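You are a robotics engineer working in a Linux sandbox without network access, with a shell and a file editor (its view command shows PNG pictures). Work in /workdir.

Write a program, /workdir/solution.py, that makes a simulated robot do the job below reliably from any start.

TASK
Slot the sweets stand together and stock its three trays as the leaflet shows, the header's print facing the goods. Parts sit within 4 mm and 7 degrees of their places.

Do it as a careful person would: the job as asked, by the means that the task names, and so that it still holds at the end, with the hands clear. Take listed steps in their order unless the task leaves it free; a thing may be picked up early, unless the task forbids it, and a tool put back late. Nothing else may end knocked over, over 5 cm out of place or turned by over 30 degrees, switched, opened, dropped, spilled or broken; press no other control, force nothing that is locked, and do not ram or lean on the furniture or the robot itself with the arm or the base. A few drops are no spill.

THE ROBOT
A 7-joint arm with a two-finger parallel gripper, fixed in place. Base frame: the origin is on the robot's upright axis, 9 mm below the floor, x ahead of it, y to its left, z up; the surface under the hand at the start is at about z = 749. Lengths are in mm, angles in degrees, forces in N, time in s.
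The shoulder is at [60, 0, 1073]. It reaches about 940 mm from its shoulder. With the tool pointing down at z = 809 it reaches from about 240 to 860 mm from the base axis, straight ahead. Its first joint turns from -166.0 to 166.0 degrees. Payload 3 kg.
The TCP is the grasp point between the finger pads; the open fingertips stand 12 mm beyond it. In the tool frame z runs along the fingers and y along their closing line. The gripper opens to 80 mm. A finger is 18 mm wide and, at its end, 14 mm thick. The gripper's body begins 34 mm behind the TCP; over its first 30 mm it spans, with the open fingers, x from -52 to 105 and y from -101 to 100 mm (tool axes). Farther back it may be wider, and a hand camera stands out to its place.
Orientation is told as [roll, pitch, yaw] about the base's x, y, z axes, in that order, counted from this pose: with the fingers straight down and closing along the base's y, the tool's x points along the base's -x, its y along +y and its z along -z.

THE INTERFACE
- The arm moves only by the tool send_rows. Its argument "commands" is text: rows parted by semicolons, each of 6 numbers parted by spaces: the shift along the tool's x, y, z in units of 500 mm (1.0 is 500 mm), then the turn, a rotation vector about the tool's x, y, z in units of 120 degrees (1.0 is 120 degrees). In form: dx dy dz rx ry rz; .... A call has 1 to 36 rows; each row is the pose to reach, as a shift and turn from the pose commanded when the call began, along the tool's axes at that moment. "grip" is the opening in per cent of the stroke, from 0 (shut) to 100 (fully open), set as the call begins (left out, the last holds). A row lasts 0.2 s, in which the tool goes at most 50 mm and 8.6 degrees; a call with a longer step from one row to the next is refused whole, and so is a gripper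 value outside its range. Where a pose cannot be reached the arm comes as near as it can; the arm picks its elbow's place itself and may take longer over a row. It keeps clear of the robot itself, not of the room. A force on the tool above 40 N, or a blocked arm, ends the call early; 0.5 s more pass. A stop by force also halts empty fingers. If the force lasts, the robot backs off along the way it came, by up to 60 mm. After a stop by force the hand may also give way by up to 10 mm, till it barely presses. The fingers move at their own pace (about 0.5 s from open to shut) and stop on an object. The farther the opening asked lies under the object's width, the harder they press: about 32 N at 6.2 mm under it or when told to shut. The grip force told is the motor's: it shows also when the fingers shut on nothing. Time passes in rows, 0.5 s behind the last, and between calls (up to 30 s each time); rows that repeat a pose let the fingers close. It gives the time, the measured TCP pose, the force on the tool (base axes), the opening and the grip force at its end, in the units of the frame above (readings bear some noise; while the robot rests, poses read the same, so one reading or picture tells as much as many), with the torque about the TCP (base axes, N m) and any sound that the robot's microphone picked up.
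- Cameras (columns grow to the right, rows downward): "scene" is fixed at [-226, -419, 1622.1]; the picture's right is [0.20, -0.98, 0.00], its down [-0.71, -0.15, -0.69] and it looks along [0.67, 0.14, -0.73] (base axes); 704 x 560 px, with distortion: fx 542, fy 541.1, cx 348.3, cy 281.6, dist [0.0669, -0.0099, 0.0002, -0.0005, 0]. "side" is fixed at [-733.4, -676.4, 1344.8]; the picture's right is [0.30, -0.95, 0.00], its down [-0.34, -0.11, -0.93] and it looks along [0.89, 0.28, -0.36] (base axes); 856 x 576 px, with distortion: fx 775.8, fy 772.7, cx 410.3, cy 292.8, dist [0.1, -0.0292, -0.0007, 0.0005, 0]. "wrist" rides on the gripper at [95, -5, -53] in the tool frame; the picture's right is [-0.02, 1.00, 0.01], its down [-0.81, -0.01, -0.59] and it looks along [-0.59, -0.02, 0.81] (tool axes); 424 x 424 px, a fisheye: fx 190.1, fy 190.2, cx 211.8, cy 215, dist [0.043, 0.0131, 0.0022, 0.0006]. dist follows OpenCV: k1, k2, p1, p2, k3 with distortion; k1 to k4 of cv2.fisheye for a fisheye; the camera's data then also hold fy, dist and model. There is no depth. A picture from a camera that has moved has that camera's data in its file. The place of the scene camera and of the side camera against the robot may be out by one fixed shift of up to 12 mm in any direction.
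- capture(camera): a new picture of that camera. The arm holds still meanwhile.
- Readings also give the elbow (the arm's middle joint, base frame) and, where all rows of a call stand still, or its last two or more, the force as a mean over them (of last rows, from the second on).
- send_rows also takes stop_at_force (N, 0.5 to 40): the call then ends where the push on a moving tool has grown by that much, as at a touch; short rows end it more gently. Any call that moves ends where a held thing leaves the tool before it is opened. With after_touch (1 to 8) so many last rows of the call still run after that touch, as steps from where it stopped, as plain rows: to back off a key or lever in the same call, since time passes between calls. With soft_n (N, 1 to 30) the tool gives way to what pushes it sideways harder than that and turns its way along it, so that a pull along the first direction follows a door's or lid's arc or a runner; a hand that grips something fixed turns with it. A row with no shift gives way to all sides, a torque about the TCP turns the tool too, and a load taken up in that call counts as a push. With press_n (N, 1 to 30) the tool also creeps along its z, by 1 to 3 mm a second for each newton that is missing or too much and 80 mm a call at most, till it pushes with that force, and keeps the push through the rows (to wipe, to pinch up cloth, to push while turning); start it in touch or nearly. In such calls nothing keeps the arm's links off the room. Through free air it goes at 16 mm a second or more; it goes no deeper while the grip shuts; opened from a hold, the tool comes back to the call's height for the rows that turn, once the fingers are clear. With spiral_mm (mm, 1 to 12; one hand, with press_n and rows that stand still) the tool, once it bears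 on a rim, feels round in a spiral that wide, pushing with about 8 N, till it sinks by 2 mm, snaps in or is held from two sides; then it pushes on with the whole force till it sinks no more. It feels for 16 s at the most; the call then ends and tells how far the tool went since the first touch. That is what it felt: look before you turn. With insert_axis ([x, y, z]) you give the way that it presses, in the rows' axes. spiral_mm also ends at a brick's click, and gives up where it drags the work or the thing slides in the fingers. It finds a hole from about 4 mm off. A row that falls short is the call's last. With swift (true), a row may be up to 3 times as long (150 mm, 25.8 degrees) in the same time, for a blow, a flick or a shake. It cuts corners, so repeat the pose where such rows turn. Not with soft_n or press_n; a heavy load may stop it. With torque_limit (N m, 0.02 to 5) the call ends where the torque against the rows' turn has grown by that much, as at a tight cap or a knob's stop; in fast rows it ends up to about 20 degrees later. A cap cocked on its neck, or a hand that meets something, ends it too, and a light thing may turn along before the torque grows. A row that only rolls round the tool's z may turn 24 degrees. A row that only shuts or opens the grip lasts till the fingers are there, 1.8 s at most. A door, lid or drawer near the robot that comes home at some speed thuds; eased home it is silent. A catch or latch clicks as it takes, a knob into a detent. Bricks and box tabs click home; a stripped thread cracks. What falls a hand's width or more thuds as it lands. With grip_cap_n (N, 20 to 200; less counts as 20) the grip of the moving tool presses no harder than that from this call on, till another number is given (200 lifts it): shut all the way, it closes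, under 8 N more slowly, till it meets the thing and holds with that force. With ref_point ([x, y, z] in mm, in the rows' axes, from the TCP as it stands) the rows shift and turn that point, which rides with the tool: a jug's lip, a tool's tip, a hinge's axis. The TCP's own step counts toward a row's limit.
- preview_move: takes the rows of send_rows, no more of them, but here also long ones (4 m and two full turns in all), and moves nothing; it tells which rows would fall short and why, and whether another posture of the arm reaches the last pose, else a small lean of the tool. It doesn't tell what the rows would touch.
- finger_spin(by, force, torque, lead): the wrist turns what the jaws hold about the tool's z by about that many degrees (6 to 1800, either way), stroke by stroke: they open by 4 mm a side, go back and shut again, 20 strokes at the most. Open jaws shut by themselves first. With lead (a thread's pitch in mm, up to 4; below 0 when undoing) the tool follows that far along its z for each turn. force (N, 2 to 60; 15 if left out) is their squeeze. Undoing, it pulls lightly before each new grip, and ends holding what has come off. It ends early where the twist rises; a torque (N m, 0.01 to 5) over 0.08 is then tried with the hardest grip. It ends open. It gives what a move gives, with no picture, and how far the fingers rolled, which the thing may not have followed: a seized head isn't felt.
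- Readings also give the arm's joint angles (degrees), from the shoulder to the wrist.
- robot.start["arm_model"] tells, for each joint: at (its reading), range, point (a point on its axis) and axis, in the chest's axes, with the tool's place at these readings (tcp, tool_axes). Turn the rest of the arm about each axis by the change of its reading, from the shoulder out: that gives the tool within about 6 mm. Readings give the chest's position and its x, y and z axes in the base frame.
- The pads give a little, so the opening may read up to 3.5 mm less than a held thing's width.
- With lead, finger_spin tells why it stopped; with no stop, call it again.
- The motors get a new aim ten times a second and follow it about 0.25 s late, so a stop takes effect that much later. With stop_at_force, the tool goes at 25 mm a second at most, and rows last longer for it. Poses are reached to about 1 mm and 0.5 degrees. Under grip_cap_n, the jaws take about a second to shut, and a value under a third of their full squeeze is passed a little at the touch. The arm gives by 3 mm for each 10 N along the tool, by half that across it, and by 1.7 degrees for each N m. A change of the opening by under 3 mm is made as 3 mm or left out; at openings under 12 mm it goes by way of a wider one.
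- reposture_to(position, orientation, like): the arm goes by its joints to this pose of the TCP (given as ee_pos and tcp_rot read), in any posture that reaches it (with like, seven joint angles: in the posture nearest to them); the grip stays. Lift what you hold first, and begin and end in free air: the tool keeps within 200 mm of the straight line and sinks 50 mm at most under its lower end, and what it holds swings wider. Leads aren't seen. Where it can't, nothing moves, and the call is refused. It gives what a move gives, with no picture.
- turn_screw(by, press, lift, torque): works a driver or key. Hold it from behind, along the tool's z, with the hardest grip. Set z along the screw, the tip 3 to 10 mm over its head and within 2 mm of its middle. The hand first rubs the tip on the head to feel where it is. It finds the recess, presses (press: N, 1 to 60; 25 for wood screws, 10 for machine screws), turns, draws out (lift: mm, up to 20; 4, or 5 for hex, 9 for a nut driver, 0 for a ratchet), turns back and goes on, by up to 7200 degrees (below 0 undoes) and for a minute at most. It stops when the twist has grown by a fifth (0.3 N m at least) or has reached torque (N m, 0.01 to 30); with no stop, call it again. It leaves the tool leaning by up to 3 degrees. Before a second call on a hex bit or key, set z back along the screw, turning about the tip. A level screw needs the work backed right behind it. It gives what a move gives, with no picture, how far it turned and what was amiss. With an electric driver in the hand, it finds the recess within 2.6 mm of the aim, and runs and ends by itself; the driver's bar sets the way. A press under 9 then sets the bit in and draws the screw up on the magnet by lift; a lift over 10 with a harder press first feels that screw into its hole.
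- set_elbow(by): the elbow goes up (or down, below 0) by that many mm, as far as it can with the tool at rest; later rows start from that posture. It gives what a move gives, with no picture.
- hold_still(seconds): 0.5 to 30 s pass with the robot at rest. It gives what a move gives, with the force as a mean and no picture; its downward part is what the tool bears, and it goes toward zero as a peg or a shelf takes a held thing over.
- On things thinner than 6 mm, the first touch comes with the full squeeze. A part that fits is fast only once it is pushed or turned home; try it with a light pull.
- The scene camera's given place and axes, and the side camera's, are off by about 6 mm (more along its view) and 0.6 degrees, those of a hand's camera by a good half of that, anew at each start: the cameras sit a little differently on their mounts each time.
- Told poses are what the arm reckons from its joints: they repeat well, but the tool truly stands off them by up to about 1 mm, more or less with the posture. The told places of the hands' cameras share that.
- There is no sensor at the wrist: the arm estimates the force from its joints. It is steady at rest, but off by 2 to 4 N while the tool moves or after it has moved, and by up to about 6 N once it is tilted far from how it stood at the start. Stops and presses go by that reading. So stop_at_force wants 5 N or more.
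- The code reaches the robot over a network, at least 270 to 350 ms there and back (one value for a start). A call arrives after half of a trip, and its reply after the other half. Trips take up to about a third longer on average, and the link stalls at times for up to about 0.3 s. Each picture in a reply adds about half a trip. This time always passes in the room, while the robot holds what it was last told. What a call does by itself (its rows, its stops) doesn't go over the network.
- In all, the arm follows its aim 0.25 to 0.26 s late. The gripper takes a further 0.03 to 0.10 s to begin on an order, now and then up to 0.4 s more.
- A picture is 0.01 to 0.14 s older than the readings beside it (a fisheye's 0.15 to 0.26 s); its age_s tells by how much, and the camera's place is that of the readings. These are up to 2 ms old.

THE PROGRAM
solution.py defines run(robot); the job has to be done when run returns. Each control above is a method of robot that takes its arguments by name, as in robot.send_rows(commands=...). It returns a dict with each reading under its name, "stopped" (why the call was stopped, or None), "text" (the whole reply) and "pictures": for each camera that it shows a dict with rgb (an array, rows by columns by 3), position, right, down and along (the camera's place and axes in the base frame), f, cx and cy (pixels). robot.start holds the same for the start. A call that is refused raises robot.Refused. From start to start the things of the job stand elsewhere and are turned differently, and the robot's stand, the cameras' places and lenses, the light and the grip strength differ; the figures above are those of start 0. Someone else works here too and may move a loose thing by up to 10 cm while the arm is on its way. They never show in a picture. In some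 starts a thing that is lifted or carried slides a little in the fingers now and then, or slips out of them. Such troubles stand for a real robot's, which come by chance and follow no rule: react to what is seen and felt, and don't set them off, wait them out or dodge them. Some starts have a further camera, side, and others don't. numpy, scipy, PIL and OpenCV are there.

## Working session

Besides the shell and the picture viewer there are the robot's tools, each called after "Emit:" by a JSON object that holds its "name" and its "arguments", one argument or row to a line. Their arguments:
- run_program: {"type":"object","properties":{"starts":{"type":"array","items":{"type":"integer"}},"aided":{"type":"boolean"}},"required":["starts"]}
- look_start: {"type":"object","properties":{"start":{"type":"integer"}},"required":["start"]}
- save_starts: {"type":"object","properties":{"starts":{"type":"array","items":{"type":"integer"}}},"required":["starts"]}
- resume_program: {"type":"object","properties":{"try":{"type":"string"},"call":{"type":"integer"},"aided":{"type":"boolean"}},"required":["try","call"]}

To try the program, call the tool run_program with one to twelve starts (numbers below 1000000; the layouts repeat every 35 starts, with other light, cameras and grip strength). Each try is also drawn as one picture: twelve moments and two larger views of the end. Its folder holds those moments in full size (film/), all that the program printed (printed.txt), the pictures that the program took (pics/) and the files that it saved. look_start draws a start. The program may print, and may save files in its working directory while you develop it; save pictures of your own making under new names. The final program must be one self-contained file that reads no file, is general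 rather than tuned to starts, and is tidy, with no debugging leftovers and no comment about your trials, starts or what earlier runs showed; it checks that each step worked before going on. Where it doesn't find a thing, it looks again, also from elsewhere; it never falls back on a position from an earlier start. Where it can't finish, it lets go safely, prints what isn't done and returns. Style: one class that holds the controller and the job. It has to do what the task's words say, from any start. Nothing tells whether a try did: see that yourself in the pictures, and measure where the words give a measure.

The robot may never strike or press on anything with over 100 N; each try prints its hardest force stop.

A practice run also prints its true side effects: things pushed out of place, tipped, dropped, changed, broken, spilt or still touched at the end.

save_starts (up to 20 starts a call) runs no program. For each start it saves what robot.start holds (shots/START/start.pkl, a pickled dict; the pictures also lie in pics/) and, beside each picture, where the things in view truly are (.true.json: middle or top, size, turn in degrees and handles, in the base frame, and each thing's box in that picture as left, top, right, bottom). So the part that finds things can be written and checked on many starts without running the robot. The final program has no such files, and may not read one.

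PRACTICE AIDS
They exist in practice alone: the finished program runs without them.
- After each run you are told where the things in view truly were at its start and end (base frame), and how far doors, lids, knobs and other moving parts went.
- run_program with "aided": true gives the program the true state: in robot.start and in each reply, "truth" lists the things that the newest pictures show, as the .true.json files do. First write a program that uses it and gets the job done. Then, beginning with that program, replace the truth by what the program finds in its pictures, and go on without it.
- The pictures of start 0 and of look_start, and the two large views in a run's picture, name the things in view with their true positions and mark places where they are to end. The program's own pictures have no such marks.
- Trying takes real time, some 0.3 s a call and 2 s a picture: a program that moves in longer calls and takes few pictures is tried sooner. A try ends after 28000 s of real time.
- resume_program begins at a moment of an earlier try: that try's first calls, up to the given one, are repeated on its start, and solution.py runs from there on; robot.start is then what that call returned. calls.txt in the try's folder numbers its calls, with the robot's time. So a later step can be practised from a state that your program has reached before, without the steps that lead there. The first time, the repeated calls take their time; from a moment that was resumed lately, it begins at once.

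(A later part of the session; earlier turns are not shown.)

```bash
cd /workdir && cat src/a_head.py src/b_optics.py
```

```text
"""Slots the sweets stand together and stocks it as its leaflet shows.

Every part has an edge model. The models are found in the hand camera's pictures and fitted to
them, which also gives the table's height, the kit's size and the error of the camera's mount.
Lengths are in mm and angles in degrees; a pose is a 4 x 4 matrix in the robot's base frame.
"""
import contextlib
import functools
import itertools
from collections import Counter

import cv2
import numpy as np
from numpy.linalg import inv, norm
from scipy.ndimage import distance_transform_edt
from scipy.optimize import linear_sum_assignment
from scipy.spatial import Delaunay, cKDTree
from scipy.spatial.transform import Rotation

X, Y, Z = np.eye(3)


class Record:
    """Named values."""

    def __init__(self, **values):
        self.__dict__.update(values)


# ------------------------------------------------------------------------------------ geometry

def shift(x=0.0, y=0.0, z=0.0):
    pose = np.eye(4)
    pose[:3, 3] = x, y, z
    return pose


def turn(vector):
    """The pose that turns about a rotation vector."""
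    pose = np.eye(4)
    pose[:3, :3] = cv2.Rodrigues(np.radians(np.asarray(vector, float)))[0]
    return pose


def about(pose, change):
    """A change that is given in a pose's frame, told in the base frame."""
    return pose @ change @ inv(pose)


def motion(six):
    """The pose of a shift and a rotation vector."""
    return shift(*six[:3]) @ turn(six[3:])


def amount(pose):
    """The shift and the rotation vector of a pose."""
    return np.r_[pose[:3, 3], Rotation.from_matrix(pose[:3, :3]).as_rotvec(degrees=True)]


def carried(pose, points):
    return np.asarray(points, float) @ pose[:3, :3].T + pose[:3, 3]


def heading(vector):
    return np.degrees(np.arctan2(vector[1], vector[0]))


def wrapped(angle, period=360):
    return (angle + period / 2) % period - period / 2


def tilt(up):
    """The rotation vector of the least turn that takes the upright to a direction."""
    axis = np.array([-up[1], up[0], 0])
    return axis * np.degrees(np.arctan2(norm(axis), up[2])) / (norm(axis) + 1e-12)


def upright(pose):
    return pose[2, 2] > 0.9


def levelled(pose):
    """The pose itself if it is upright, else a level one in its place with x the way it has fallen."""
    return pose if upright(pose) else shift(*pose[:3, 3]) @ turn(heading(pose[:3, 2]) * Z)


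def arch(heights):
    """Heights that rise a step early, sink a step late and do not dip in between."""
    padded = np.pad(heights, 1, "edge")
    heights = np.maximum.reduce([padded[:-2], heights, padded[2:]])
    return np.minimum(np.maximum.accumulate(heights), np.maximum.accumulate(heights[::-1])[::-1])


def block(x, y, depth, width, low, high):
    """The lowest and the highest corner of an upright block round (x, y)."""
    return [[x - depth / 2, y - width / 2, low], [x + depth / 2, y + width / 2, high]]


def box_corners(boxes):
    return boxes[:, list(itertools.product((0, 1), repeat=3)), [0, 1, 2]]


def depth_in(boxes, points):
    """How deep each point lies in the nearest of the boxes; below 0 outside them."""
    over = np.maximum(boxes[:, 0] - points[:, None], points[:, None] - boxes[:, 1])
    return -(norm(np.maximum(over, 0), axis=2) + np.minimum(over.max(2), 0)).min(1)


def blocked(boxes, points, eye):
    """Which points the boxes hide from the eye."""
    rays = eye - points
    slope = 1 / np.where(abs(rays) < 1e-9, 1e-9, rays)
    hidden = np.zeros(len(points), bool)
    for low, high in boxes:
        a, b = (low + 0.05 - points) * slope, (high - 0.05 - points) * slope
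        hidden |= np.minimum(a, b).max(1).clip(0) < np.maximum(a, b).min(1).clip(None, 1)
    return hidden


def skin(boxes, step):
    """Points all over the faces of the boxes."""
    points = []
    for low, high in boxes:
        lines = [np.linspace(a, b, int((b - a) / step) + 2) for a, b in zip(low, high)]
        grid = np.stack(np.meshgrid(*lines), -1).reshape(-1, 3)
        points.append(grid[((grid == low) | (grid == high)).any(1)])
    return np.vstack(points)


def patch(x, y, depth, width, height):
    """Points all over a level rectangle."""
    return np.unique(skin(np.array([block(x, y, depth, width, height, height)]), 5), axis=0)


def shape(solids, cuts=(), rings=(), least=1):
    """The model of a body of blocks: points along its edges (at least so many on each), their
    directions, and its bulk."""
    blocks = np.array(list(solids) + list(cuts), float)
    lines = [np.unique(blocks[:, :, k].round(3)) for k in range(3)]
    middles = np.stack(np.meshgrid(*[(g[1:] + g[:-1]) / 2 for g in lines], indexing="ij"), -1)
    filled = np.zeros(middles.shape[:3], bool)
    for number, (low, high) in enumerate(blocks):
        filled[((middles > low) & (middles < high)).all(-1)] = number < len(solids)

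    points, ways = [], []
    for k, (a, b) in enumerate([(1, 2), (0, 2), (0, 1)]):
        cells = np.moveaxis(np.pad(filled, 1).astype(int), k, 2)
        runs = np.diff((np.diff(np.diff(cells, axis=0), axis=1) != 0).astype(int), axis=2)
        for (i, j, first), (_, _, last) in zip(np.argwhere(runs > 0), np.argwhere(runs < 0)):
            low, high = lines[k][first] + 1.5, lines[k][last] - 1.5
            count = max(least, int((high - low) / 2))
            edge = np.zeros((count, 3))
            edge[:, a], edge[:, b] = lines[a][i], lines[b][j]
            edge[:, k] = low + (np.arange(count) + 0.5) / count * (high - low)
            points.append(edge)
            ways.append(np.tile(np.eye(3)[k], (count, 1)))
    angles = np.linspace(0, 2 * np.pi, 48, endpoint=False)[:, None]
    for *centre, radius in rings:
        points.append(centre + radius * (np.cos(angles) * X + np.sin(angles) * Y))
        ways.append(np.cos(angles) * Y - np.sin(angles) * X)

    boxes, left = [], filled.copy()
    while left.any():
        low = np.argwhere(left)[0]
        high = low + 1
        for step in np.eye(3, dtype=int):
            while ((high + step <= filled.shape).all()
                   and filled[tuple(map(slice, low, high + step))].all()):
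                high += step
        left[tuple(map(slice, low, high))] = False
        boxes.append([[g[i] for g, i in zip(lines, corner)] for corner in (low, high)])
    return Record(points=np.vstack(points), ways=np.vstack(ways), boxes=np.array(boxes),
                  size=np.array([g[-1] - g[0] for g in lines]), round=False)


def tube_shape(diameter, height):
    solids = [block(0, 0, diameter * np.cos(a), diameter * np.sin(a), 0, height)
              for a in np.radians([15, 30, 45, 60, 75])]
    model = shape(solids, rings=[(0, 0, z, diameter / 2) for z in (0, height)])
    return Record(points=model.points[-96:], ways=model.ways[-96:], boxes=np.array(solids),
                  size=np.array([diameter, diameter, height], float), round=True)


def tray_shape(pockets=(), rings=()):
    slots = [block(0, y, 25.4, 7.4, 0, 5) for y in SIDES]
    return shape([block(0, 0, 48, 231, 0, 21), block(0, 0, 48, 270, 0, 5)],
                 slots + list(pockets), rings)


@functools.lru_cache
def falls(model):
    """The ways in which goods or a board can lie on the table: their pose there and what they look like."""
    boxes = [block(0, 0, *model.size[:2], 0, model.size[2])] if model.round else model.boxes
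    poses = [shift(-model.size[2] / 2, 0, model.size[abs(yaw) // 90] / 2) @ turn(90 * Y) @ turn(yaw * Z)
             for yaw in ((0,) if model.round else (90, -90) if model is BOARD else (0, 90))]
    return [(pose, shape(np.sort(carried(pose, boxes), axis=1))) for pose in poses]


def new_part(name, pose, seat=None):
    """A thing in the room. seat is its pose on the base, once it has been put there."""
    return Record(name=name, shape=SHAPES[name], pose=pose, seat=seat)


def set_poses(parts, poses):
    for part, pose in zip(parts, poses):
        part.pose = pose


# ------------------------------------------------------------------------------------- the kit
# Sizes are those of the kit's drawing; the real kit is this times a factor that is measured.
# A part's origin is the middle of its underside; on the stand, x runs to the back, y to the left.

SIDES = (122, -122)
SLOT_FLOOR = 4
POST = 77
POCKET_FLOOR = 5
RACK_FLOOR = 5
RACK_PITCH = 35
FIVE, FOUR = (90, 45, 0, -45, -90), (84, 28, -28, -84)

BASE = shape([block(0, 0, 200, 280, 0, 18)],
             [block(0, y, 181.2, 6.6, SLOT_FLOOR, 18) for y in SIDES])
BOARD = shape([block(0, 0, 180, 6, 0, 26), block(25, 0, 130, 6, 0, 56),
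               block(51, 0, 78, 6, 0, 86), block(POST, 0, 26, 6, 0, 180),
               block(-66, 0, 24, 6, 0, 40), block(-14, 0, 24, 6, 0, 70),
               block(38, 0, 24, 6, 0, 100)], [block(POST, 0, 4.8, 6, 155, 180)], least=8)
HEADER = shape([block(0, 0, 4, 270, 0, 100)], [block(0, y, 4, 7, 0, 25) for y in SIDES], least=16)
RACK = shape([block(0, 0, 100, 200, 0, 23.3)], [block(x, 0, 7, 182, RACK_FLOOR, 23.3) for x in (0, -RACK_PITCH)])
SMALL_PACK = shape([block(0, 0, 21.1, 39.1, 0, 60.2)])
LARGE_PACK = shape([block(0, 0, 31, 50, 0, 75.3)])
TUBE = tube_shape(34.2, 76)

SHEET_HEIGHT, SHEET_WIDTH, SHEET_SLOPE = 320, 452, 60
SHEET_SIZES = np.array([0.88, 0.96])
PANEL, PANEL_SCALE = np.array([50, -139, 0]), 0.365
LEAFLET = shape([block(SHEET_HEIGHT / 2, 0, SHEET_HEIGHT, SHEET_WIDTH, -0.2, 0),
                 block(*PANEL[:2], *PANEL_SCALE * BASE.size[:2], 0, 0.1)])
LEAFLET.boxes = np.array([block(x, 0, 8, SHEET_WIDTH, -0.2, 0) for x in range(4, SHEET_HEIGHT, 8)])

TIERS = [
    Record(tray="white tray", x=-66, z=26, pockets=FIVE, between=47.7, goods=SMALL_PACK,
           shape=tray_shape([block(0, y, 24.3, 42.3, POCKET_FLOOR, 21) for y in FIVE]),
           stock=["mint pack"] * 2 + ["lemon pack"] + ["cherry pack"] * 2),
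    Record(tray="black tray", x=-14, z=56, pockets=FIVE, between=59, goods=TUBE,
           shape=tray_shape(rings=[(0, y, 21, 18) for y in FIVE]),
           stock=["hazelnut tube"] * 2 + ["peanut tube"] * 2 + ["raisin tube"]),
    Record(tray="brown tray", x=38, z=86, pockets=FOUR, between=58.8, goods=LARGE_PACK,
           shape=tray_shape([block(0, y, 34.3, 53.2, POCKET_FLOOR, 21) for y in FOUR]),
           stock=["rose pack"] * 2 + ["pistachio pack"] * 2)]

TRAYS = [tier.tray for tier in TIERS]
GOODS = [name for tier in TIERS for name in tier.stock]
LOOSE = TRAYS + GOODS
BOARDS = ["side board"] * 2
SLOTTED = BOARDS + ["header"]
SHAPES = {"base": BASE, "side board": BOARD, "header": HEADER, "rack": RACK, "leaflet": LEAFLET,
          **{tier.tray: tier.shape for tier in TIERS},
          **{name: tier.goods for tier in TIERS for name in tier.stock}}
BEARERS = {BOARD: BASE, HEADER: BOARD, **{tier.shape: BOARD for tier in TIERS},
           **{tier.goods: tier.shape for tier in TIERS}}

COLOURS = {"mint pack": (85, 176, 168), "lemon pack": (230, 220, 60), "cherry pack": (200, 52, 64),
           "hazelnut tube": (215, 112, 52), "peanut tube": (52, 78, 145),
           "raisin tube": (102, 67, 120), "rose pack": (225, 189, 194),
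           "pistachio pack": (192, 204, 155), "white tray": (210, 205, 195),
           "black tray": (62, 61, 63), "brown tray": (112, 80, 60), "base": (205, 165, 108),
           "side board": (190, 140, 95), "wood": (130, 95, 55), "paper": (185, 178, 170), "print": (100, 36, 46),
           "table": (65, 90, 110)}
# The share of its height at which the print on goods is least like their own colour.
MARKS = {name: 0.66 if name in ("cherry pack", "rose pack", "pistachio pack") else 0.2 for name in GOODS}


# ------------------------------------------------------------------------------------ the robot

FINGERS_DOWN = np.diag([-1.0, 1, -1, 1])
TIP = 12
STROKE = 80
CAMERA = np.array([90, 0, -52])
SIGHT = np.array([-0.3, 0, 0.954])
ROW_UNITS = np.array([500] * 3 + [120] * 3)
TURN_STEP = 0.5

UPPER_ARM, FOREARM, WRIST_OFFSET, HAND_LENGTH = 326.6, 392.8, 88, 207
FOREARM_KINK, FOREARM_BULGE = 12, 55
SPAN = (232, 710)
LEAST_BEND = -25
MID_TWIST, EASY_TWIST, TWIST = 45, 150, 184
LINK = np.array([80 * p / norm(p) for p in skin(np.array([block(0, 0, 2, 2, -1, 1)]), 0.25) if p[2] <= 0])

RIG = (4, 4, 5, 0.4, 0.4, 0.4, 0.04, 15)
ON_TABLE = (3, 3, 0, 0, 0, 2)
NEAR, WIDE = (5, 3, 2, 2), (10, 8, 6, 4, 3, 2, 2)
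HOVER = 45
GOODS_HEIGHT = 70
ROOM = 1300
TRAVEL_MARGIN = 18
HOPELESS = 1000


def told_pose(reading):
    pose = shift(*reading["ee_pos"])
    pose[:3, :3] = Rotation.from_euler("xyz", reading["tcp_rot"], degrees=True).as_matrix()
    return pose @ FINGERS_DOWN


def camera_pose(lens):
    pose = shift(*lens["position"])
    pose[:3, :3] = Rotation.from_matrix(np.column_stack([lens["right"], lens["down"], lens["along"]])).as_matrix()
    return pose


def hand_boxes(opening):
    """The bulk of the hand in the tool's frame; the fingers come first."""
    fingers = [block(0, side * (opening / 2 + middle), width, thick, low, high)
               for side in (1, -1)
               for middle, width, thick, low, high in [(7, 18, 14, -8, TIP), (11, 20, 18, -20, -8),
                                                       (15, 21, 24, -34, -20)]]
    return np.array(fingers + [
        block(0, 0, 40, 204, -50, -34), block(0, 0, 54, 204, -105, -50),
        block(0, 0, 100, 190, -230, -105), block(-38, 0, 36, 42, -86, -45),
        block(90, 0, 40, 42, -88, -47), block(50, 0, 50, 20, -100, -68)])


@functools.lru_cache
def hand_skin(opening):
    """Points on the hand and on the camera's line of sight to what it holds."""
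    boxes = hand_boxes(opening)
    return np.vstack([skin(boxes[:6], 4), skin(np.delete(boxes[6:], 2, 0), 6), skin(boxes[8:9], 15),
                      np.linspace(CAMERA, [20, 0, -10], 20)])


def hold(place, yaw, lean, width, cost, sink=0.0, forward=0.0):
    """A way to hold a part: where on it, the hand's turn and lean there, and what is between the fingers."""
    return Record(place=place, width=width, cost=cost,
                  pose=turn(yaw * Z) @ shift(forward, 0, -sink) @ turn(lean * Y) @ FINGERS_DOWN)


def usable(model, holds):
    """Those of the holds in which the part is clear of the hand's body and well clear of its camera."""
    def gaps(way):
        points = carried(inv(shift(*way.place) @ way.pose), skin(model.boxes, 8))
        return -depth_in(hand_boxes(0)[6:], points).max(), norm(points - CAMERA, axis=1).min()

    return [way for way in holds if np.greater(gaps(way), (4, 22)).all()]


def reach_of_tips(lean):
    """How far under the TCP the fingertips of a leaning hand come."""
    return TIP * np.cos(np.radians(lean)) + 9 * abs(np.sin(np.radians(lean)))


def goods_holds(model):
    """Holds by the top; the bite is how far down the fingers come."""
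    return [hold(model.size * Z, yaw, lean, model.size[1 - yaw // 90], 150 / bite - 5 + abs(lean) / 10,
                 bite - reach_of_tips(lean), lean / 7 * (abs(lean) > 40))
            for bite in (28, 20, 16, 12, 9.5) for lean in (0, -8, 8, -16, 16, -25, 25, -35, 35, -46)
            for yaw in ((0,) if model.round else (0, 90)) if bite > 6 + abs(lean) / 5]


def lying_holds(model):
    """Holds from above for goods that have fallen over."""
    holds = []
    for (pose, body), yaw, lean in itertools.product(falls(model), range(0, 360, 90), (0, -16, 16, -32, 32)):
        way = hold(model.size * Z / 2, yaw, lean, body.size[0 if yaw % 180 else 1], 15 + yaw % 180 / 15 + abs(lean) / 10,
                   min(24 - body.size[2] / 2, body.size[2] / 2 - 4) - reach_of_tips(lean))
        way.pose = turn(-amount(pose)[3:]) @ way.pose
        holds.append(way)
    return holds


def tray_holds(tier):
    """Holds across a tray, and with the fingers in two of its pockets."""
    return [hold((0, y, 0), 90, lean, 48, abs(y) / 10 + abs(lean) / 10, -15 - abs(lean) / 10)
            for y in (0, 25, -25, 50, -50) for lean in range(-30, 31, 10)] + [
            hold((0, y, 21), 0, lean, tier.between, 6 + abs(y) / 10 + abs(lean) / 5)
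            for y in tier.pockets[1:-1] for lean in (0, -8, 8)]


def board_holds():
    """Holds by the faces of the highest tab and of the post, across the post, and with only the
    fingertips across it, for a board that lies flat."""
    return [hold((x, 0, z), 0, lean, 6, (z - 84) * 0.7 - lean / 10)
            for x, lean in [(20, -20), (23, -26), (27, -26), (30, -32), (32, -39), (32, -46)]
            for z in (84, 88, 92, 94)] + [
            hold((POST, 0, 172), yaw, lean, 6, 8 + yaw / 20 + abs(lean) / 10)
            for yaw in (0, 180) for lean in (-40, -20, 0, 20)] + [
            hold((POST, 0, 170), yaw, lean, 26, 12 + abs(lean) / 10)
            for yaw in (90, -90) for lean in range(-45, 46, 15)] + [
            hold((POST, 0, z), yaw, lean, 26, z / 4, forward=np.sign(lean) * (reach_of_tips(90 - abs(lean)) - 1.5))
            for z in (125, 165) for yaw in (90, -90) for lean in (45, -45, 54, -54, 90, -90)]


def header_holds():
    """Holds by the top edge; the best ones show the camera the far end."""
    return [hold((0, y * side, 91), 90 * side, lean, 4, (y / 30) ** 2 - y / 20 + abs(lean) / 6)
            for side in (1, -1) for y in range(-90, 91, 30) for lean in (-30, -20, -12, 0, 10, 20, 26)]


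def gate(point, rim, depth, slack, nudges, sway=()):
    """A point of a part that has to get by depth past a rim, which lies so high over the point's
    place. It may be off by slack along x and y. The way in is searched with one nudge aside for
    each try, and with the shifts of sway on the way down."""
    return Record(point=np.array(point), rim=rim, depth=depth, slack=np.array(slack), nudges=nudges, sway=sway)


SPIRAL = np.array([np.sqrt(k) * np.array([np.cos(2.4 * k), np.sin(2.4 * k)]) for k in (0, *range(20))])
CROSS = np.array([(0, 0)] + [way for k in range(1, 6) for way in [(0, k), (0, -k), (k, 0), (-k, 0)]])
SWAY = [(x, y, z) for z in (-2, -3.3, -4.6) for x, y in [(0, 0), (2, 0), (-2, 0), (0, 0), (0, 2), (0, -2), (0, 0)]]

# twins are the turns after which a part is as good as before. A long part is tipped, so that it
# passes its gates one at a time. drop is how far it may slide into its seat by itself where there
# is no room for the fingers, play how loosely it sits there, and doubt how much better a picture
# has to fit before the part counts as having slid in the fingers.
HANDLING = {
    BOARD: Record(
        twins=[0], tip=0 * X, drop=0, squeeze=200, doubt=0.12, play=(0.5, 0.2, 0.05, 1.2, 0.02, 0.1),
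        rest=(1, 0.5, 0, 1.5, 0, 0.5), gates=[gate((0, 0, 0), 14, 7.5, (1.2, 0.4), SPIRAL * (0.4, 0.7))], askew=4 * Y,
        holds=usable(BOARD, board_holds())),
    HEADER: Record(
        twins=[0], tip=-2 * X, drop=0, squeeze=200, doubt=0.05, play=(0.5, 4, 0.05, 0.02, 0.5, 0.2),
        gates=[gate((0, y, 0), 50, 5.5, (1, 0.4), SPIRAL * (0, 1)) for y in SIDES] + [
               gate((0, y, 25), 25, 5.5, (0.3, 0.6), CROSS * (0.7, 1.2), SWAY) for y in SIDES], askew=6 * X, rest=(0.5, 2, 0, 0, 3, 0.5),
        holds=usable(HEADER, header_holds())),
    **{tier.shape: Record(
        twins=[0, 180], tip=-2 * X, drop=0, squeeze=200, doubt=0.05, play=(0.5, 1.5, 0.05, 0.02, 0.1, 0.2),
        gates=[gate((0, y, 0), 14, 5.5, (0.6, 0.5), SPIRAL[:10] * pitch)
               for y, pitch in zip(SIDES, [(0.5, 0.8), (0.8, 0.5)])], askew=3.3 * X,
        rest=(1, 1, 0, 0, 0, 1), holds=usable(tier.shape, tray_holds(tier))) for tier in TIERS},
    **{tier.goods: Record(
        twins=range(0, 360, 10 if tier.goods.round else 180), tip=0 * X, drop=11.5, squeeze=20, doubt=0.12,
        play=(0.5, 0.5, 0.05, 0.2, 0.2, 0.5), gates=[gate((0, 0, 0), 16, 4.5, (0.5, 0.5), SPIRAL * 0.8)], askew=4 * Y,
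        rest=(1, 1, 0, 0, 0, 1), holds=goods_holds(tier.goods) + lying_holds(tier.goods)) for tier in TIERS}}
PRESSES = [hold((0, 0, 0), yaw, lean, 0, abs(lean) / 3 + abs(wrapped(yaw, 180)) / 60, -reach_of_tips(lean))
           for yaw in range(0, 360, 15) for lean in range(-48, 49, 12)]


def project(lens, points):
    """Pixels of points that are given in the camera's frame."""
    x, y, z = np.moveaxis(points, -1, 0)
    k = lens.get("dist", np.zeros(5))
    if lens.get("model") == "fisheye":
        r = np.hypot(x, y) + 1e-9
        angle = np.arctan2(r, z)
        gain = angle * np.polyval([k[3], k[2], k[1], k[0], 1], angle ** 2) / r
        u, v = x * gain, y * gain
    else:
        a, b = x / z.clip(1), y / z.clip(1)
        r2 = (a * a + b * b).clip(0, 2)
        gain = np.polyval([k[4], k[1], k[0], 1], r2)
        u = a * gain + 2 * k[2] * a * b + k[3] * (r2 + 2 * a * a)
        v = b * gain + 2 * k[3] * a * b + k[2] * (r2 + 2 * b * b)
    return np.stack([lens["f"] * u + lens["cx"], lens.get("fy", lens["f"]) * v + lens["cy"]], -1)


def sample(image, pixels, how=cv2.INTER_LINEAR):
    return cv2.remap(image, pixels.astype(np.float32), None, how)


def tint(rgb):
    """Colours as two figures for hue and saturation and a lesser one for brightness."""
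    r, g, b = np.moveaxis(np.asarray(rgb, np.float32), -1, 0)
    value = np.maximum(np.maximum(r, g), b) + 6
    return np.stack([(r - (g + b) / 2) / value, 0.87 * (g - b) / value, 0.35 * np.log(value)], -1)


def likeness(tints, colour):
    return np.exp(-0.5 * ((tints - tint(colour)) ** 2).sum(-1) / 0.2 ** 2)


def top_face(model):
    """Points on the faces of a model that lie at its very top."""
    points = skin(model.boxes, 2.5)
    points = points[points[:, 2] > model.size[2] - 0.1]
    return points[(abs(points[:, :2]) < model.size[:2] / 2 - 1).all(1)]
```

```bash
cd /workdir && cat src/c_see.py src/d_move.py
```

```text
class Setback(Exception):
    """A step that did not work out."""


class SweetsStand:
    """The controller and the job."""

    def __init__(self, robot):
        self.robot = robot
        self.reading = robot.start
        self.tool = told_pose(robot.start)
        self.mount = inv(self.tool) @ camera_pose(robot.start["pictures"]["wrist"])
        self.shoulder = np.add(robot.start["chest position"], robot.start["arm_model"]["point"][1])
        self.table = 742.0
        self.scale = 0.96
        self.mount_error = {name: np.eye(4) for name in robot.start["pictures"]}
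        scene = robot.start["pictures"]["scene"]
        eye, along = np.array(scene["position"]), np.array(scene["along"])
        self.middle = eye + along * (self.table - eye[2]) / along[2]
        self.parts = []
        self.base = self.rack = self.leaflet = self.stock = self.area = self.rack_place = None
        self.steps, self.moved_aside, self.thwarted = [], [], []
        self.passed_over = 0
        self.held = self.grip = self.task = None

    # ---------------------------------------------------------------------------------- seeing

    def note_tool(self, pose):
        if self.held:
            self.held.pose = pose @ inv(self.tool) @ self.held.pose
        self.tool = pose

    def sized(self, pose):
        """The map from the drawing's sizes in a part's frame to the base frame."""
        return pose @ np.diag([self.scale] * 3 + [1])

    def offset(self, x=0.0, y=0.0, z=0.0):
        """A shift by lengths of the drawing."""
        return shift(*self.scale * np.array([x, y, z]))

    def scaled(self, pose):
        """A pose whose shift is given in lengths of the drawing."""
        return shift(*(self.scale - 1) * pose[:3, 3]) @ pose

    def look(self, camera="wrist"):
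        """A new picture, with its camera's pose and the pixels that show the room."""
        lens = self.robot.capture(camera=camera)["pictures"][camera]
        rgb = np.asarray(lens["rgb"], np.float32)
        told = camera_pose(lens)
        if camera == "wrist":
            self.note_tool(told @ inv(self.mount))
        rows, columns = np.indices(rgb.shape[:2])
        ring = np.hypot(columns - lens["cx"], rows - lens["cy"]).astype(int)
        light = np.bincount(ring.ravel(), rgb.mean(2).ravel()) / np.bincount(ring.ravel()).clip(1)
        clear = np.pad((ring < np.flatnonzero(light > 15).max() - 4)[3:-3, 3:-3], 3)
        return Record(camera=camera, lens=lens, told=told, rgb=cv2.GaussianBlur(rgb, (0, 0), 0.6),
                      clear=clear.astype(np.uint8), tool=self.tool, opening=self.reading["width"])

    def eye(self, view):
        return view.told @ self.mount_error[view.camera]

    def pixels(self, view, points):
        return project(view.lens, carried(inv(self.eye(view)), points))

    def in_sight(self, view, points, parts):
        """Which of the points the picture shows, past the hand and the given parts."""
        eye = self.eye(view)[:3, 3]
        pixels = self.pixels(view, points).round().astype(int)
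        columns, rows = pixels.clip(0, np.array(view.clear.shape[::-1]) - 1).T
        seen = view.clear[rows, columns] > 0
        bodies = [(view.tool, hand_boxes(view.opening)[:10] + [[-2], [2]])]
        for pose, boxes in bodies + [(self.sized(part.pose), part.shape.boxes) for part in parts]:
            back = inv(pose)
            local, origin = carried(back, points[seen]), carried(back, eye)
            hidden = blocked([(boxes[:, 0].min(0), boxes[:, 1].max(0))], local, origin)
            hidden[hidden] = blocked(boxes, local[hidden], origin)
            seen[seen] = ~hidden
        return seen

    def edges(self, view, part, others):
        """The points on a part's edges that a picture shows, and the edges' directions."""
        points, ways, size = part.shape.points, part.shape.ways, part.shape.size
        pose = self.sized(part.pose)
        if part.shape.round:
            eye = carried(inv(pose), self.eye(view)[:3, 3])
            spread = np.degrees(np.arccos(min(1, size[0] / 2 / norm(eye[:2]))))
            line = np.linspace([size[0] / 2, 0, 2], [size[0] / 2, 0, size[2] - 2], 36)
            sides = [carried(turn(Z * (heading(eye) + a)), line) for a in (spread, -spread)]
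            points, ways = np.vstack([points] + sides), np.vstack([ways, np.tile(Z, (72, 1))])
        points = carried(pose, points)
        seen = self.in_sight(view, points, others)
        return points[seen], ways[seen] @ part.pose[:3, :3].T

    def match(self, view, points, ways, reach):
        """For points on edges: how far off the picture's nearest edge is, in pixels, how much
        that counts, and how the pixel moves across the edge when the point moves."""
        pixels = self.pixels(view, points)
        slopes = np.stack([self.pixels(view, points + 0.01 * e) - pixels for e in np.eye(3)], -1) * 100
        along = np.einsum("nij,nj->ni", slopes, ways)
        length = norm(along, axis=1) + 1e-9
        along /= length[:, None]
        across = along[:, ::-1] * [1, -1]
        steps = np.arange(-reach - 1, reach + 1.1, 0.5)
        line = pixels[:, None] + steps[:, None] * across[:, None]
        profile = sum(sample(view.rgb, line + k * along[:, None], cv2.INTER_CUBIC) for k in (-1, 0, 1)) / 3
        contrast = norm(profile[:, 2:] - profile[:, :-2], axis=2)
        contrast *= np.sqrt(100 / (profile.mean((1, 2)) + 15))[:, None]
        before, at, after, steps = contrast[:, :-2], contrast[:, 1:-1], contrast[:, 2:], steps[2:-2]
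        merit = (at >= before) * (at > after) * np.sqrt((at - 2).clip(0)) * np.exp(-(steps / reach) ** 2)
        best = np.arange(len(points)), merit.argmax(1)
        before, at, after = before[best], at[best], after[best]
        miss = steps[best[1]] + (0.25 * (after - before) / (2 * at - before - after).clip(1e-6)).clip(-1, 1)
        share = length.clip(0, 1)
        a, b = cKDTree(pixels).query_pairs(3, output_type="ndarray").T
        gap = abs(((pixels[a] - pixels[b]) * across[a]).sum(1))
        crowded = (gap > 0.4) & (gap < 2.5) & (abs((across[a] * across[b]).sum(1)) > 0.7)
        share[np.r_[a[crowded], b[crowded]]] *= 0.15
        return Record(miss=miss, share=share, sure=((at - 3) / 5).clip(0, 1) * (merit[best] > 0),
                      slope=np.einsum("ni,nij->nj", across, slopes))

    def fit(self, groups, views, spread, reaches=(8, 5, 3, 2, 2), pivot=None, rig=(0,) * 8):
        """Moves each rigid group of parts till its edges lie on those of the pictures.

        spread tells how far a group may be off along and about the axes of the pivot, which is its
        first part unless given. rig tells the same of the camera's mount, then of the kit's size
        and of the table's height. Gives for each group the share of its edges that was found."""
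        moved = [part for group in groups for part in group]
        scene = moved + [part for part in self.parts if part not in moved]
        spreads = np.r_[rig, np.tile(spread, len(groups))]
        gone = np.zeros(len(spreads))
        for reach in reaches:
            pivots = [levelled(group[0].pose) if pivot is None else pivot for group in groups]
            rows, matches, owners = [], [], []
            for view, (number, group) in itertools.product(views, enumerate(groups)):
                points, ways = map(np.vstack, zip(*[self.edges(view, p, scene) for p in group]))
                if len(points) < 6:
                    continue
                found = self.match(view, points, ways, reach)
                row = np.zeros((len(points), len(spreads)))
                for first, sign, frame in ((0, -1, self.eye(view)), (8 + 6 * number, 1, pivots[number])):
                    lever = np.radians(np.cross(points - frame[:3, 3], found.slope))
                    row[:, first:first + 6] = sign * np.hstack([found.slope @ frame[:3, :3], lever @ frame[:3, :3]])
                row[:, 6] = (found.slope * (points - pivots[number][:3, 3])).sum(1)
                row[:, 7] = found.slope[:, 2]
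                rows.append(row * spreads)
                matches.append([found.miss, found.share, found.sure])
                owners.append(np.full(len(points), number))
            if not rows:
                return np.zeros(len(groups))
            rows, (miss, share, sure) = np.vstack(rows), np.hstack(matches)
            left = miss
            for width in (0.6, 0.4, 0.25, 0.2):
                weighted = rows.T * share * sure / (1 + (left / (width * reach)) ** 2)
                step = np.linalg.solve(weighted @ rows + np.eye(len(gone)), weighted @ miss - gone)
                left = miss - rows @ step
            gone += step
            step *= spreads
            self.mount_error[views[0].camera] = self.mount_error[views[0].camera] @ motion(step[:6])
            self.scale *= 1 + step[6]
            self.table += step[7]
            for group, frame, six in zip(groups, pivots, step[8:].reshape(-1, 6)):
                change = shift(z=step[7]) @ about(frame, motion(six))
                for part in group:
                    part.pose = change @ shift(*step[6] * (part.pose - frame)[:3, 3]) @ part.pose
        owners = np.concatenate(owners)
        hits = np.bincount(owners, share * sure * (abs(left) < 1), len(groups))
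        return hits / (np.bincount(owners, share, len(groups)) + 3)

    def refit(self, group, views, spread):
        """Fits a group anew. Long edges fit anywhere along their length, so shifts that way are tried too."""
        poses, size = [part.pose for part in group], group[0].shape.size[:2]
        best = None
        for slip in (0, 5, -5, 10, -10, 15, -15) if size.max() > 100 else (0,):
            set_poses(group, [shift(*slip * poses[0][:3, size.argmax()]) @ pose for pose in poses])
            quality = self.fit([group], views, spread, NEAR)[0] - 0.05 * bool(slip)
            if best is None or quality > best[0]:
                best = quality, [part.pose for part in group]
            if best[0] > 0.92:
                break
        set_poses(group, best[1])
        return best[0]

    def plan_view(self, views, grid, height):
        """The pictures laid on a level plane: their tints, their weights and the edges' directions."""
        points = grid + Z * (self.table + height * self.scale)
        coarse = points[::3, ::3]
        screens = [part for part in self.parts if part.shape in (LEAFLET, HEADER)]
        tints, weights, edges = [], [], 0
        for view in views:
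            rgb = sample(view.rgb, self.pixels(view, points))
            seen = self.in_sight(view, coarse.reshape(-1, 3), screens).reshape(coarse.shape[:2])
            rays = self.eye(view)[:3, 3] - coarse
            weight = cv2.erode(seen.astype(np.uint8), None) * (
                view.lens["f"] ** 2 * rays[..., 2] / norm(rays, axis=2) ** 3).clip(0, 1) ** 1.5
            weight = cv2.resize(weight.astype(np.float32), rgb.shape[1::-1])
            slope = cv2.Sobel(rgb, -1, 1, 0) + 1j * cv2.Sobel(rgb, -1, 0, 1)
            edges = edges + weight * (slope ** 2).sum(2) / ((abs(slope) ** 2).sum(2) + 35 * (rgb.mean(2) + 15))
            tints.append(tint(rgb))
            weights.append(weight)
        total = sum(weights) + 1e-4
        return Record(tints=np.array(tints), weights=np.array(weights) / total, edges=edges / total)

    def search(self, views, centre, radius, wanted, cell=3.0, count=4):
        """The likeliest poses on the table for each wanted thing, the best first, with a score.

        A wanted thing has edge points with their directions, level patches of known colour and the
        headings to be tried."""
        line = np.arange(-radius, radius, cell)
        grid = np.stack(np.meshgrid(centre[0] + line, centre[1] + line, [0]), -1)[:, :, 0]
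        plans = {}

        def plan(height):
            if height not in plans:
                plans[height] = self.plan_view(views, grid, height)
            return plans[height]

        def gather(image, points, weights, yaw):
            cells = carried(turn(Z * yaw), points)[:, :2] * self.scale / cell
            half = int(abs(cells).max()) + 2
            kernel = np.zeros((2 * half + 1,) * 2, np.float32)
            for corner in itertools.product((0, 1), repeat=2):
                near = np.floor(cells).astype(int) + corner
                np.add.at(kernel, tuple(near.T[::-1] + half), weights * (1 - abs(cells - near)).prod(1))
            return cv2.filter2D(image, -1, kernel, borderType=cv2.BORDER_CONSTANT)

        results = []
        for thing in wanted:
            heights = thing.points[:, 2].round()
            alike = [(plan(h).weights * likeness(plan(h).tints, colour)).sum(0)
                     for points, colour in thing.patches for h in [points[0, 2].round()]]
            best, best_yaw = np.zeros((2,) + grid.shape[:2], np.float32)
            for yaw in thing.yaws:
                ways = ((thing.ways @ [1, 1j, 0]) * np.exp(1j * np.radians(yaw + 90))) ** 2 / len(heights)
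                score = sum(gather(half(plan(h).edges).astype(np.float32), thing.points[heights == h],
                                   half(ways[heights == h]), yaw)
                            for h in np.unique(heights) for half in (np.real, np.imag))
                for image, (points, _) in zip(alike, thing.patches):
                    score *= gather(image, points, 1 / len(points), yaw)
                best_yaw[score > best] = yaw
                best = np.maximum(best, score)
            for part in self.parts:
                best[norm(grid[..., :2] - part.pose[:2, 3], axis=2) < 20 * (part.name in GOODS)] = 0
            found = []
            for _ in range(count):
                row, column = np.unravel_index(best.argmax(), best.shape)
                pose = shift(*grid[row, column] + Z * self.table) @ turn(Z * best_yaw[row, column])
                found.append((float(best[row, column]), pose))
                cv2.circle(best, (int(column), int(row)), int(22 / cell), 0, -1)
            results.append(found)
        return results

    def unknown_edges(self, views, place, radius=260, cell=1.7):
        """Points round a place at which most of the pictures show the same edge, though no known
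        thing is there. A pixel counts only for the best point along its ray."""
        line = np.arange(-radius, radius, cell)
        grid = np.stack(np.meshgrid(place[0] + line, place[1] + line, [self.table]), -1)[:, :, 0]
        found = []
        for height in range(0, 250, 2):
            total = 0
            for view in views:
                rgb = sample(view.rgb, self.pixels(view, grid + height * Z))
                slope = np.dstack([cv2.Sobel(rgb, -1, 1, 0), cv2.Sobel(rgb, -1, 0, 1)])
                total += slope / np.sqrt(cv2.dilate((slope ** 2).sum(2), None) + 25 * (rgb.mean(2) + 15))[..., None]
            votes = norm(total, axis=2) / len(views)
            found.append(np.dstack([grid + height * Z, votes])[votes > 0.55])
        points, votes = np.vstack(found)[:, :3], np.vstack(found)[:, 3]
        wins = 0
        for view in views:
            columns, rows = self.pixels(view, points).round().astype(int).clip(0, len(view.rgb) - 1).T
            best = np.zeros(view.clear.shape)
            np.maximum.at(best, (rows, columns), votes)
            wins += (votes > cv2.dilate(best, None)[rows, columns] - 0.03) & self.in_sight(view, points, [])
        points = points[(wins > len(views) / 2) & (points[:, 2] > self.table + 3)]
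        for part in self.parts:
            points = points[depth_in(part.shape.boxes, carried(inv(self.sized(part.pose)), points)) < -5]
        return points

    def lay_on(self, model, cloud):
        """Poses that lay the upper edges of a model on a cloud of points: for each side up, the
        best few of many random ones, each improved by random steps."""
        random, cell, middle = np.random.default_rng(0), 3, model.size * Z / 2
        corner = cloud.min(0) - 30
        cells = ((cloud - corner) / cell).astype(int)
        empty = np.ones(cells.max(0) + 10, bool)
        empty[tuple(cells.T)] = False
        distance = distance_transform_edt(empty, cell)
        body = shape([block(0, 0, *model.size[:2], 0, model.size[2])]) if model.round else model

        def turns(guesses):
            return Rotation.from_euler("xyz", guesses[:, 3:], degrees=True).as_matrix()

        def nearness(guesses, points, reach):
            places = points @ turns(guesses).transpose(0, 2, 1) + guesses[:, None, :3]
            gaps = distance[tuple(((places - corner) / cell).astype(int).clip(0, cells.max(0) + 9).T)]
            return (1 / (1 + (gaps / reach) ** 2)).mean(0)

        for side in map(turn, [0 * X, 90 * X, 180 * X, -90 * X, 90 * Y, -90 * Y]):
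            upper = body.points[depth_in(body.boxes, body.points + side[2, :3]) < -0.5]
            upper = upper[~blocked(body.boxes, upper, 1e4 * side[2, :3])]
            points = carried(side, random.choice(upper, 80) - middle) * self.scale
            guesses = random.normal(size=(20000, 6)) * [0, 0, 0, 15, 15, 360]
            guesses[:, :3] = random.choice(cloud, 20000) - np.einsum("nij,nj->ni", turns(guesses), random.choice(points, 20000))
            for count, reach in [(600, 10), (200, 5), (40, 3)]:
                guesses = guesses[np.argsort(-nearness(guesses, points, reach))[:count]]
                for _ in range(50):
                    moved = guesses + random.normal(size=guesses.shape) * random.uniform(0, reach, (count, 1))
                    better = nearness(moved, points, reach) > nearness(guesses, points, reach)
                    guesses[better] = moved[better]
            for _ in range(3):
                if len(guesses):
                    best = guesses[[nearness(guesses, points, 3).argmax()]]
                    guesses = guesses[norm((guesses - best)[:, :3], axis=1) > 15]
                    pose = shift(*best[0, :3])
                    pose[:3, :3] = turns(best)[0]
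                    yield pose @ side @ self.offset(*-middle)

    @staticmethod
    def outline(model, colour, level=0):
        """What to search for to find a thing by its top, when it stands so high over the table."""
        top = (model.points[:, 2] > model.size[2] - 0.1) & (abs(model.ways[:, 2]) < 0.1)
        step = 180 if model.round else np.clip(600 / model.size[:2].max(), 2.5, 12)
        return Record(points=model.points[top] + level * Z, ways=model.ways[top],
                      patches=[(top_face(model) + level * Z, colour)], yaws=np.arange(0, 180, step))

    # ---------------------------------------------------------------------------------- moving

    def stance(self, pose):
        """A tool pose as the arm sees it: radius, bearing, height, two leans and the twist."""
        way = pose[:3, 3] - self.shoulder
        local = turn(-heading(way) * Z) @ pose @ FINGERS_DOWN
        lean = tilt(local[:3, 2])
        twist = wrapped(heading((turn(-lean) @ local)[:3, 0]) - MID_TWIST) + MID_TWIST
        return np.array([norm(way[:2]), heading(way), way[2], lean[0], lean[1], twist])

    def present_stance(self):
        """The tool's stance, with the twist counted the way round that the wrist has gone."""
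        stance = self.stance(self.tool)
        stance[5] -= 360 * round((stance[5] + self.reading["joint angles"][6]) / 360)
        return stance

    def posed(self, stance):
        radius, bearing, height, sideways, inward, twist = stance
        return (shift(*self.shoulder) @ turn(bearing * Z) @ shift(radius, 0, height)
                @ turn([sideways, inward, 0]) @ turn(twist * Z) @ FINGERS_DOWN)

    def arm(self, pose):
        """Where the top of the hand, the wrist and the elbow are at a tool pose."""
        top = carried(pose, -HAND_LENGTH * Z)
        across = np.cross(pose[:3, 2], np.cross(pose[:3, 2], top - self.shoulder))
        wrist = top + WRIST_OFFSET * across / norm(across)
        way = wrist - self.shoulder
        span = norm(way)
        bend = np.arccos(np.clip((UPPER_ARM ** 2 + span ** 2 - FOREARM ** 2) / (2 * UPPER_ARM * span), -1, 1))
        up = Z - way * way[2] / span ** 2
        return top, wrist, self.shoulder + UPPER_ARM * (np.cos(bend) * way / span + np.sin(bend) * up / norm(up))

    def strain(self, pose):
        """A cost that grows as a tool pose nears the arm's limits, and is endless beyond them."""
        _, wrist, elbow = self.arm(pose)
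        _, bearing, _, sideways, inward, twist = self.stance(pose)
        span = norm(wrist - self.shoulder)
        ahead, _, up = carried(turn(-bearing * Z), wrist - elbow)
        bend = np.degrees(np.arctan2(ahead, -up)) - FOREARM_KINK + inward
        swing = np.degrees(np.arctan2(abs(sideways), max(abs(bend), 12)))
        wound = swing + abs(twist - MID_TWIST)
        slack = min(SPAN[1] - span, span - SPAN[0], bend - LEAST_BEND - 0.6 * abs(sideways),
                    TWIST - max(0, span - 600) / 6 - wound)
        if slack <= 0:
            return np.inf
        return 25 / (slack + 5) + swing / 15 + abs(twist) / 200 + max(0, wound - EASY_TWIST) / 4 + 6 * (bend < 5)

    def within_reach(self, stance):
        """The stance, moved in or out as far as it takes for the arm to span it."""
        stance = np.array(stance, float)
        for _ in range(3):
            span = norm(self.arm(self.posed(stance))[1] - self.shoulder)
            stance[0] += np.clip(span, *SPAN) - span
        return stance

    def relief(self, margin, without=None, floor=0):
        """A map of how high things stand over the table, each of them widened by a margin."""
        columns = []
        for part in self.parts:
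            if part is not without:
                corners = carried(self.sized(part.pose), box_corners(part.shape.boxes))
                columns += [corners.reshape(-1, 3)] if part.shape.round else list(corners)
        heights = np.zeros((2 * ROOM, 2 * ROOM), np.float32)
        for corners in sorted(columns, key=lambda corners: corners[:, 2].max()):
            outline = cv2.convexHull(((corners[:, :2] + ROOM) * 16).astype(np.int32))
            height = corners[:, 2].max() - self.table
            cv2.fillConvexPoly(heights, outline, height, shift=4)
            cv2.polylines(heights, [outline], True, height, 2 * margin - 1, shift=4)
        return Record(heights=heights, margin=margin, floor=floor)

    def overlap(self, relief, points):
        """How far the points have to rise to be clear of everything by the map's margin."""
        columns, rows = (points[:, :2] + ROOM + 0.5).astype(int).clip(0, 2 * ROOM - 1).T
        return (relief.heights[rows, columns].clip(relief.floor) - points[:, 2]).max() + self.table + relief.margin

    def bulk(self, pose, opening):
        """Points on the hand and the forearm at a tool pose."""
        top, wrist, elbow = self.arm(pose)
        forearm, left = np.linspace(wrist, elbow, 9)[:5], np.cross(Z, wrist - self.shoulder)
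        links = np.vstack([top, forearm, forearm + FOREARM_BULGE * left / norm(left)])
        return np.vstack([carried(pose, hand_skin(round(opening))), (links[:, None] + LINK).reshape(-1, 3)])

    def stepped(self, goal, point=(0, 0, 0), weights=np.eye(2), give=0.3):
        """The motors go by whole millimetres along the base's axes and by TURN_STEP about them.
        Gives the pose on that grid which takes a point of the tool nearest to where the goal has it."""
        angles = amount(goal @ inv(self.tool))[3:]
        options = []
        for turns in itertools.product((-1, 0, 1), repeat=3):
            turned = ((angles / TURN_STEP).round() + turns) * TURN_STEP
            pose = about(shift(*self.tool[:3, 3]), turn(turned)) @ self.tool
            way = carried(goal, point) - carried(pose, point)
            for steps in way.round() + list(itertools.product((-1, 0, 1), (-1, 0, 1), [0])):
                options.append((norm(np.r_[weights @ (steps - way)[:2], (turned - angles) / give]), shift(*steps) @ pose))
        return min(options, key=lambda option: option[0])[1]

    def note(self, reading):
        """Takes in what the robot tells after a move."""
        self.reading = reading
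        self.note_tool(told_pose(reading))
        if self.held and (reading["width"] < 1.5 or "left the tool" in reading["text"]):
            part, self.held = self.held, None
            self.parts.remove(part)
            raise Setback(f"the {part.name} slipped out")

    def send(self, poses, **options):
        """Takes the tool through the poses. Tells whether it got to the end."""
        for first in range(0, len(poses), 30):
            rows = [amount(inv(self.tool) @ pose) / ROW_UNITS for pose in poses[first:first + 30]]
            self.note(self.robot.send_rows(
                commands="; ".join(" ".join(f"{v:.6f}" for v in row) for row in rows), **options))
            if self.reading["stopped"] or "out of reach" in self.reading["text"]:
                return False
        return True

    def slide(self, *goals, step=20, **options):
        """Takes the tool to the goals in straight lines."""
        poses = [self.tool]
        for goal in goals:
            start = poses[-1]
            way = amount(inv(start) @ goal)
            count = int(max(norm(way[:3]) / step, norm(way[3:]) / min(step, 7.5))) + 1
            poses += [start @ motion(way * (k + 1) / count) for k in range(count)]
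        return self.send(poses[1:] + poses[-1:], **options)

    def set_fingers(self, opening, **options):
        self.send([self.tool] * 5, grip=min(100.0, 100 * opening / STROKE), **options)

    def route(self, goal):
        """Poses straight up and over everything in the way, and those slowly down to a goal.
        Goods may have been moved, so the route is above their height everywhere."""
        relief = self.relief(TRAVEL_MARGIN, self.held, GOODS_HEIGHT)
        load = np.zeros((0, 3))
        if self.held:
            load = carried(inv(self.tool) @ self.sized(self.held.pose), skin(self.held.shape.boxes, 8))
        start, end = self.present_stance(), self.stance(goal)
        way = end - start
        length = norm([way[0], np.radians(way[1]) * max(start[0], end[0]), way[2]])
        path = np.linspace(start, end, int(max(length / 30, (abs(way[1] + way[5]) + norm(way[3:5])) / 6)) + 2)
        for stance in path:
            for _ in range(2):
                stance[:] = self.within_reach(stance)
                pose = self.posed(stance)
                points = np.vstack([self.bulk(pose, self.reading["width"]), carried(pose, load)])
                stance[2] += max(0, self.overlap(relief, points))
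        path[:, 2] = arch(path[:, 2])
        rise, fall = [np.linspace(low, [*low[:2], high[2], *low[3:]], int(abs(high[2] - low[2]) / step) + 2)
                      for low, high, step in ((start, path[0], 40), (end, path[-1], 12))]
        over, down = [[self.posed(self.within_reach(stance)) for stance in stances]
                      for stances in ([*rise[1:-1], *path], fall[-2:0:-1])]
        return over, down + [goal]

    def travel(self, goal):
        """Takes the tool to a goal. The elbow drifts aside as the arm works, so it is set right at times."""
        if not self.held and abs(self.reading["joint angles"][2]) > 60:
            self.unwind()
        for _ in range(3):
            over, down = self.route(goal)
            if self.slide(*over, step=45):
                if norm(self.reading["elbow"] - self.arm(self.tool)[2]) > 90:
                    self.note(self.robot.set_elbow(by=150))
                if self.slide(*down, step=45):
                    return
            if self.reading["stopped"]:
                break
            self.unwind()
        raise Setback("the arm did not get where it should")

    def rest_pose(self, twist=0.0):
        return self.posed([500, self.stance(self.tool)[1], self.table + 480 - self.shoulder[2], 0, 0, twist])

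    def unwind(self):
        """Gives the arm its plain posture back, high above the table. If the wrist is at its limits,
        the arm is raised from the shoulder."""
        stance = self.present_stance()
        over, down = self.route(self.rest_pose(stance[5] / 2))
        self.slide(*over, *down)
        if self.tool[2, 3] < self.table + 360:
            if self.reading["stopped"]:
                raise Setback("the arm is stuck")
            raised = about(shift(*self.shoulder) @ turn(stance[1] * Z), turn(-25 * Y)) @ self.tool
            self.reposture(raised, self.reading["joint angles"])
        self.reposture(self.rest_pose(), [stance[1], 0, 0, 105, 0, 75, 0])

    def reposture(self, pose, joints):
        angles = Rotation.from_matrix((pose @ FINGERS_DOWN)[:3, :3]).as_euler("xyz", degrees=True)
        self.note(self.robot.reposture_to(position=pose[:3, 3].tolist(), orientation=angles.tolist(),
                                          like=[float(angle) for angle in joints]))

    def vantage(self, target, distance, twist=0.0, sideways=0.0, inward=0.0):
        """A free tool pose from which the hand's camera looks at a point."""
        pose = self.posed([0, heading(target - self.shoulder), 0, sideways, inward, twist])
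        pose = shift(*target - carried(pose, CAMERA + distance * SIGHT)) @ pose
        relief = self.relief(2 * TRAVEL_MARGIN, self.held, GOODS_HEIGHT)
        for _ in range(2):
            pose = self.posed(self.within_reach(self.stance(pose)))
            pose = shift(z=max(0, self.overlap(relief, self.bulk(pose, STROKE)))) @ pose
        return pose

    def look_from(self, pose):
        self.travel(pose)
        return self.look()
```

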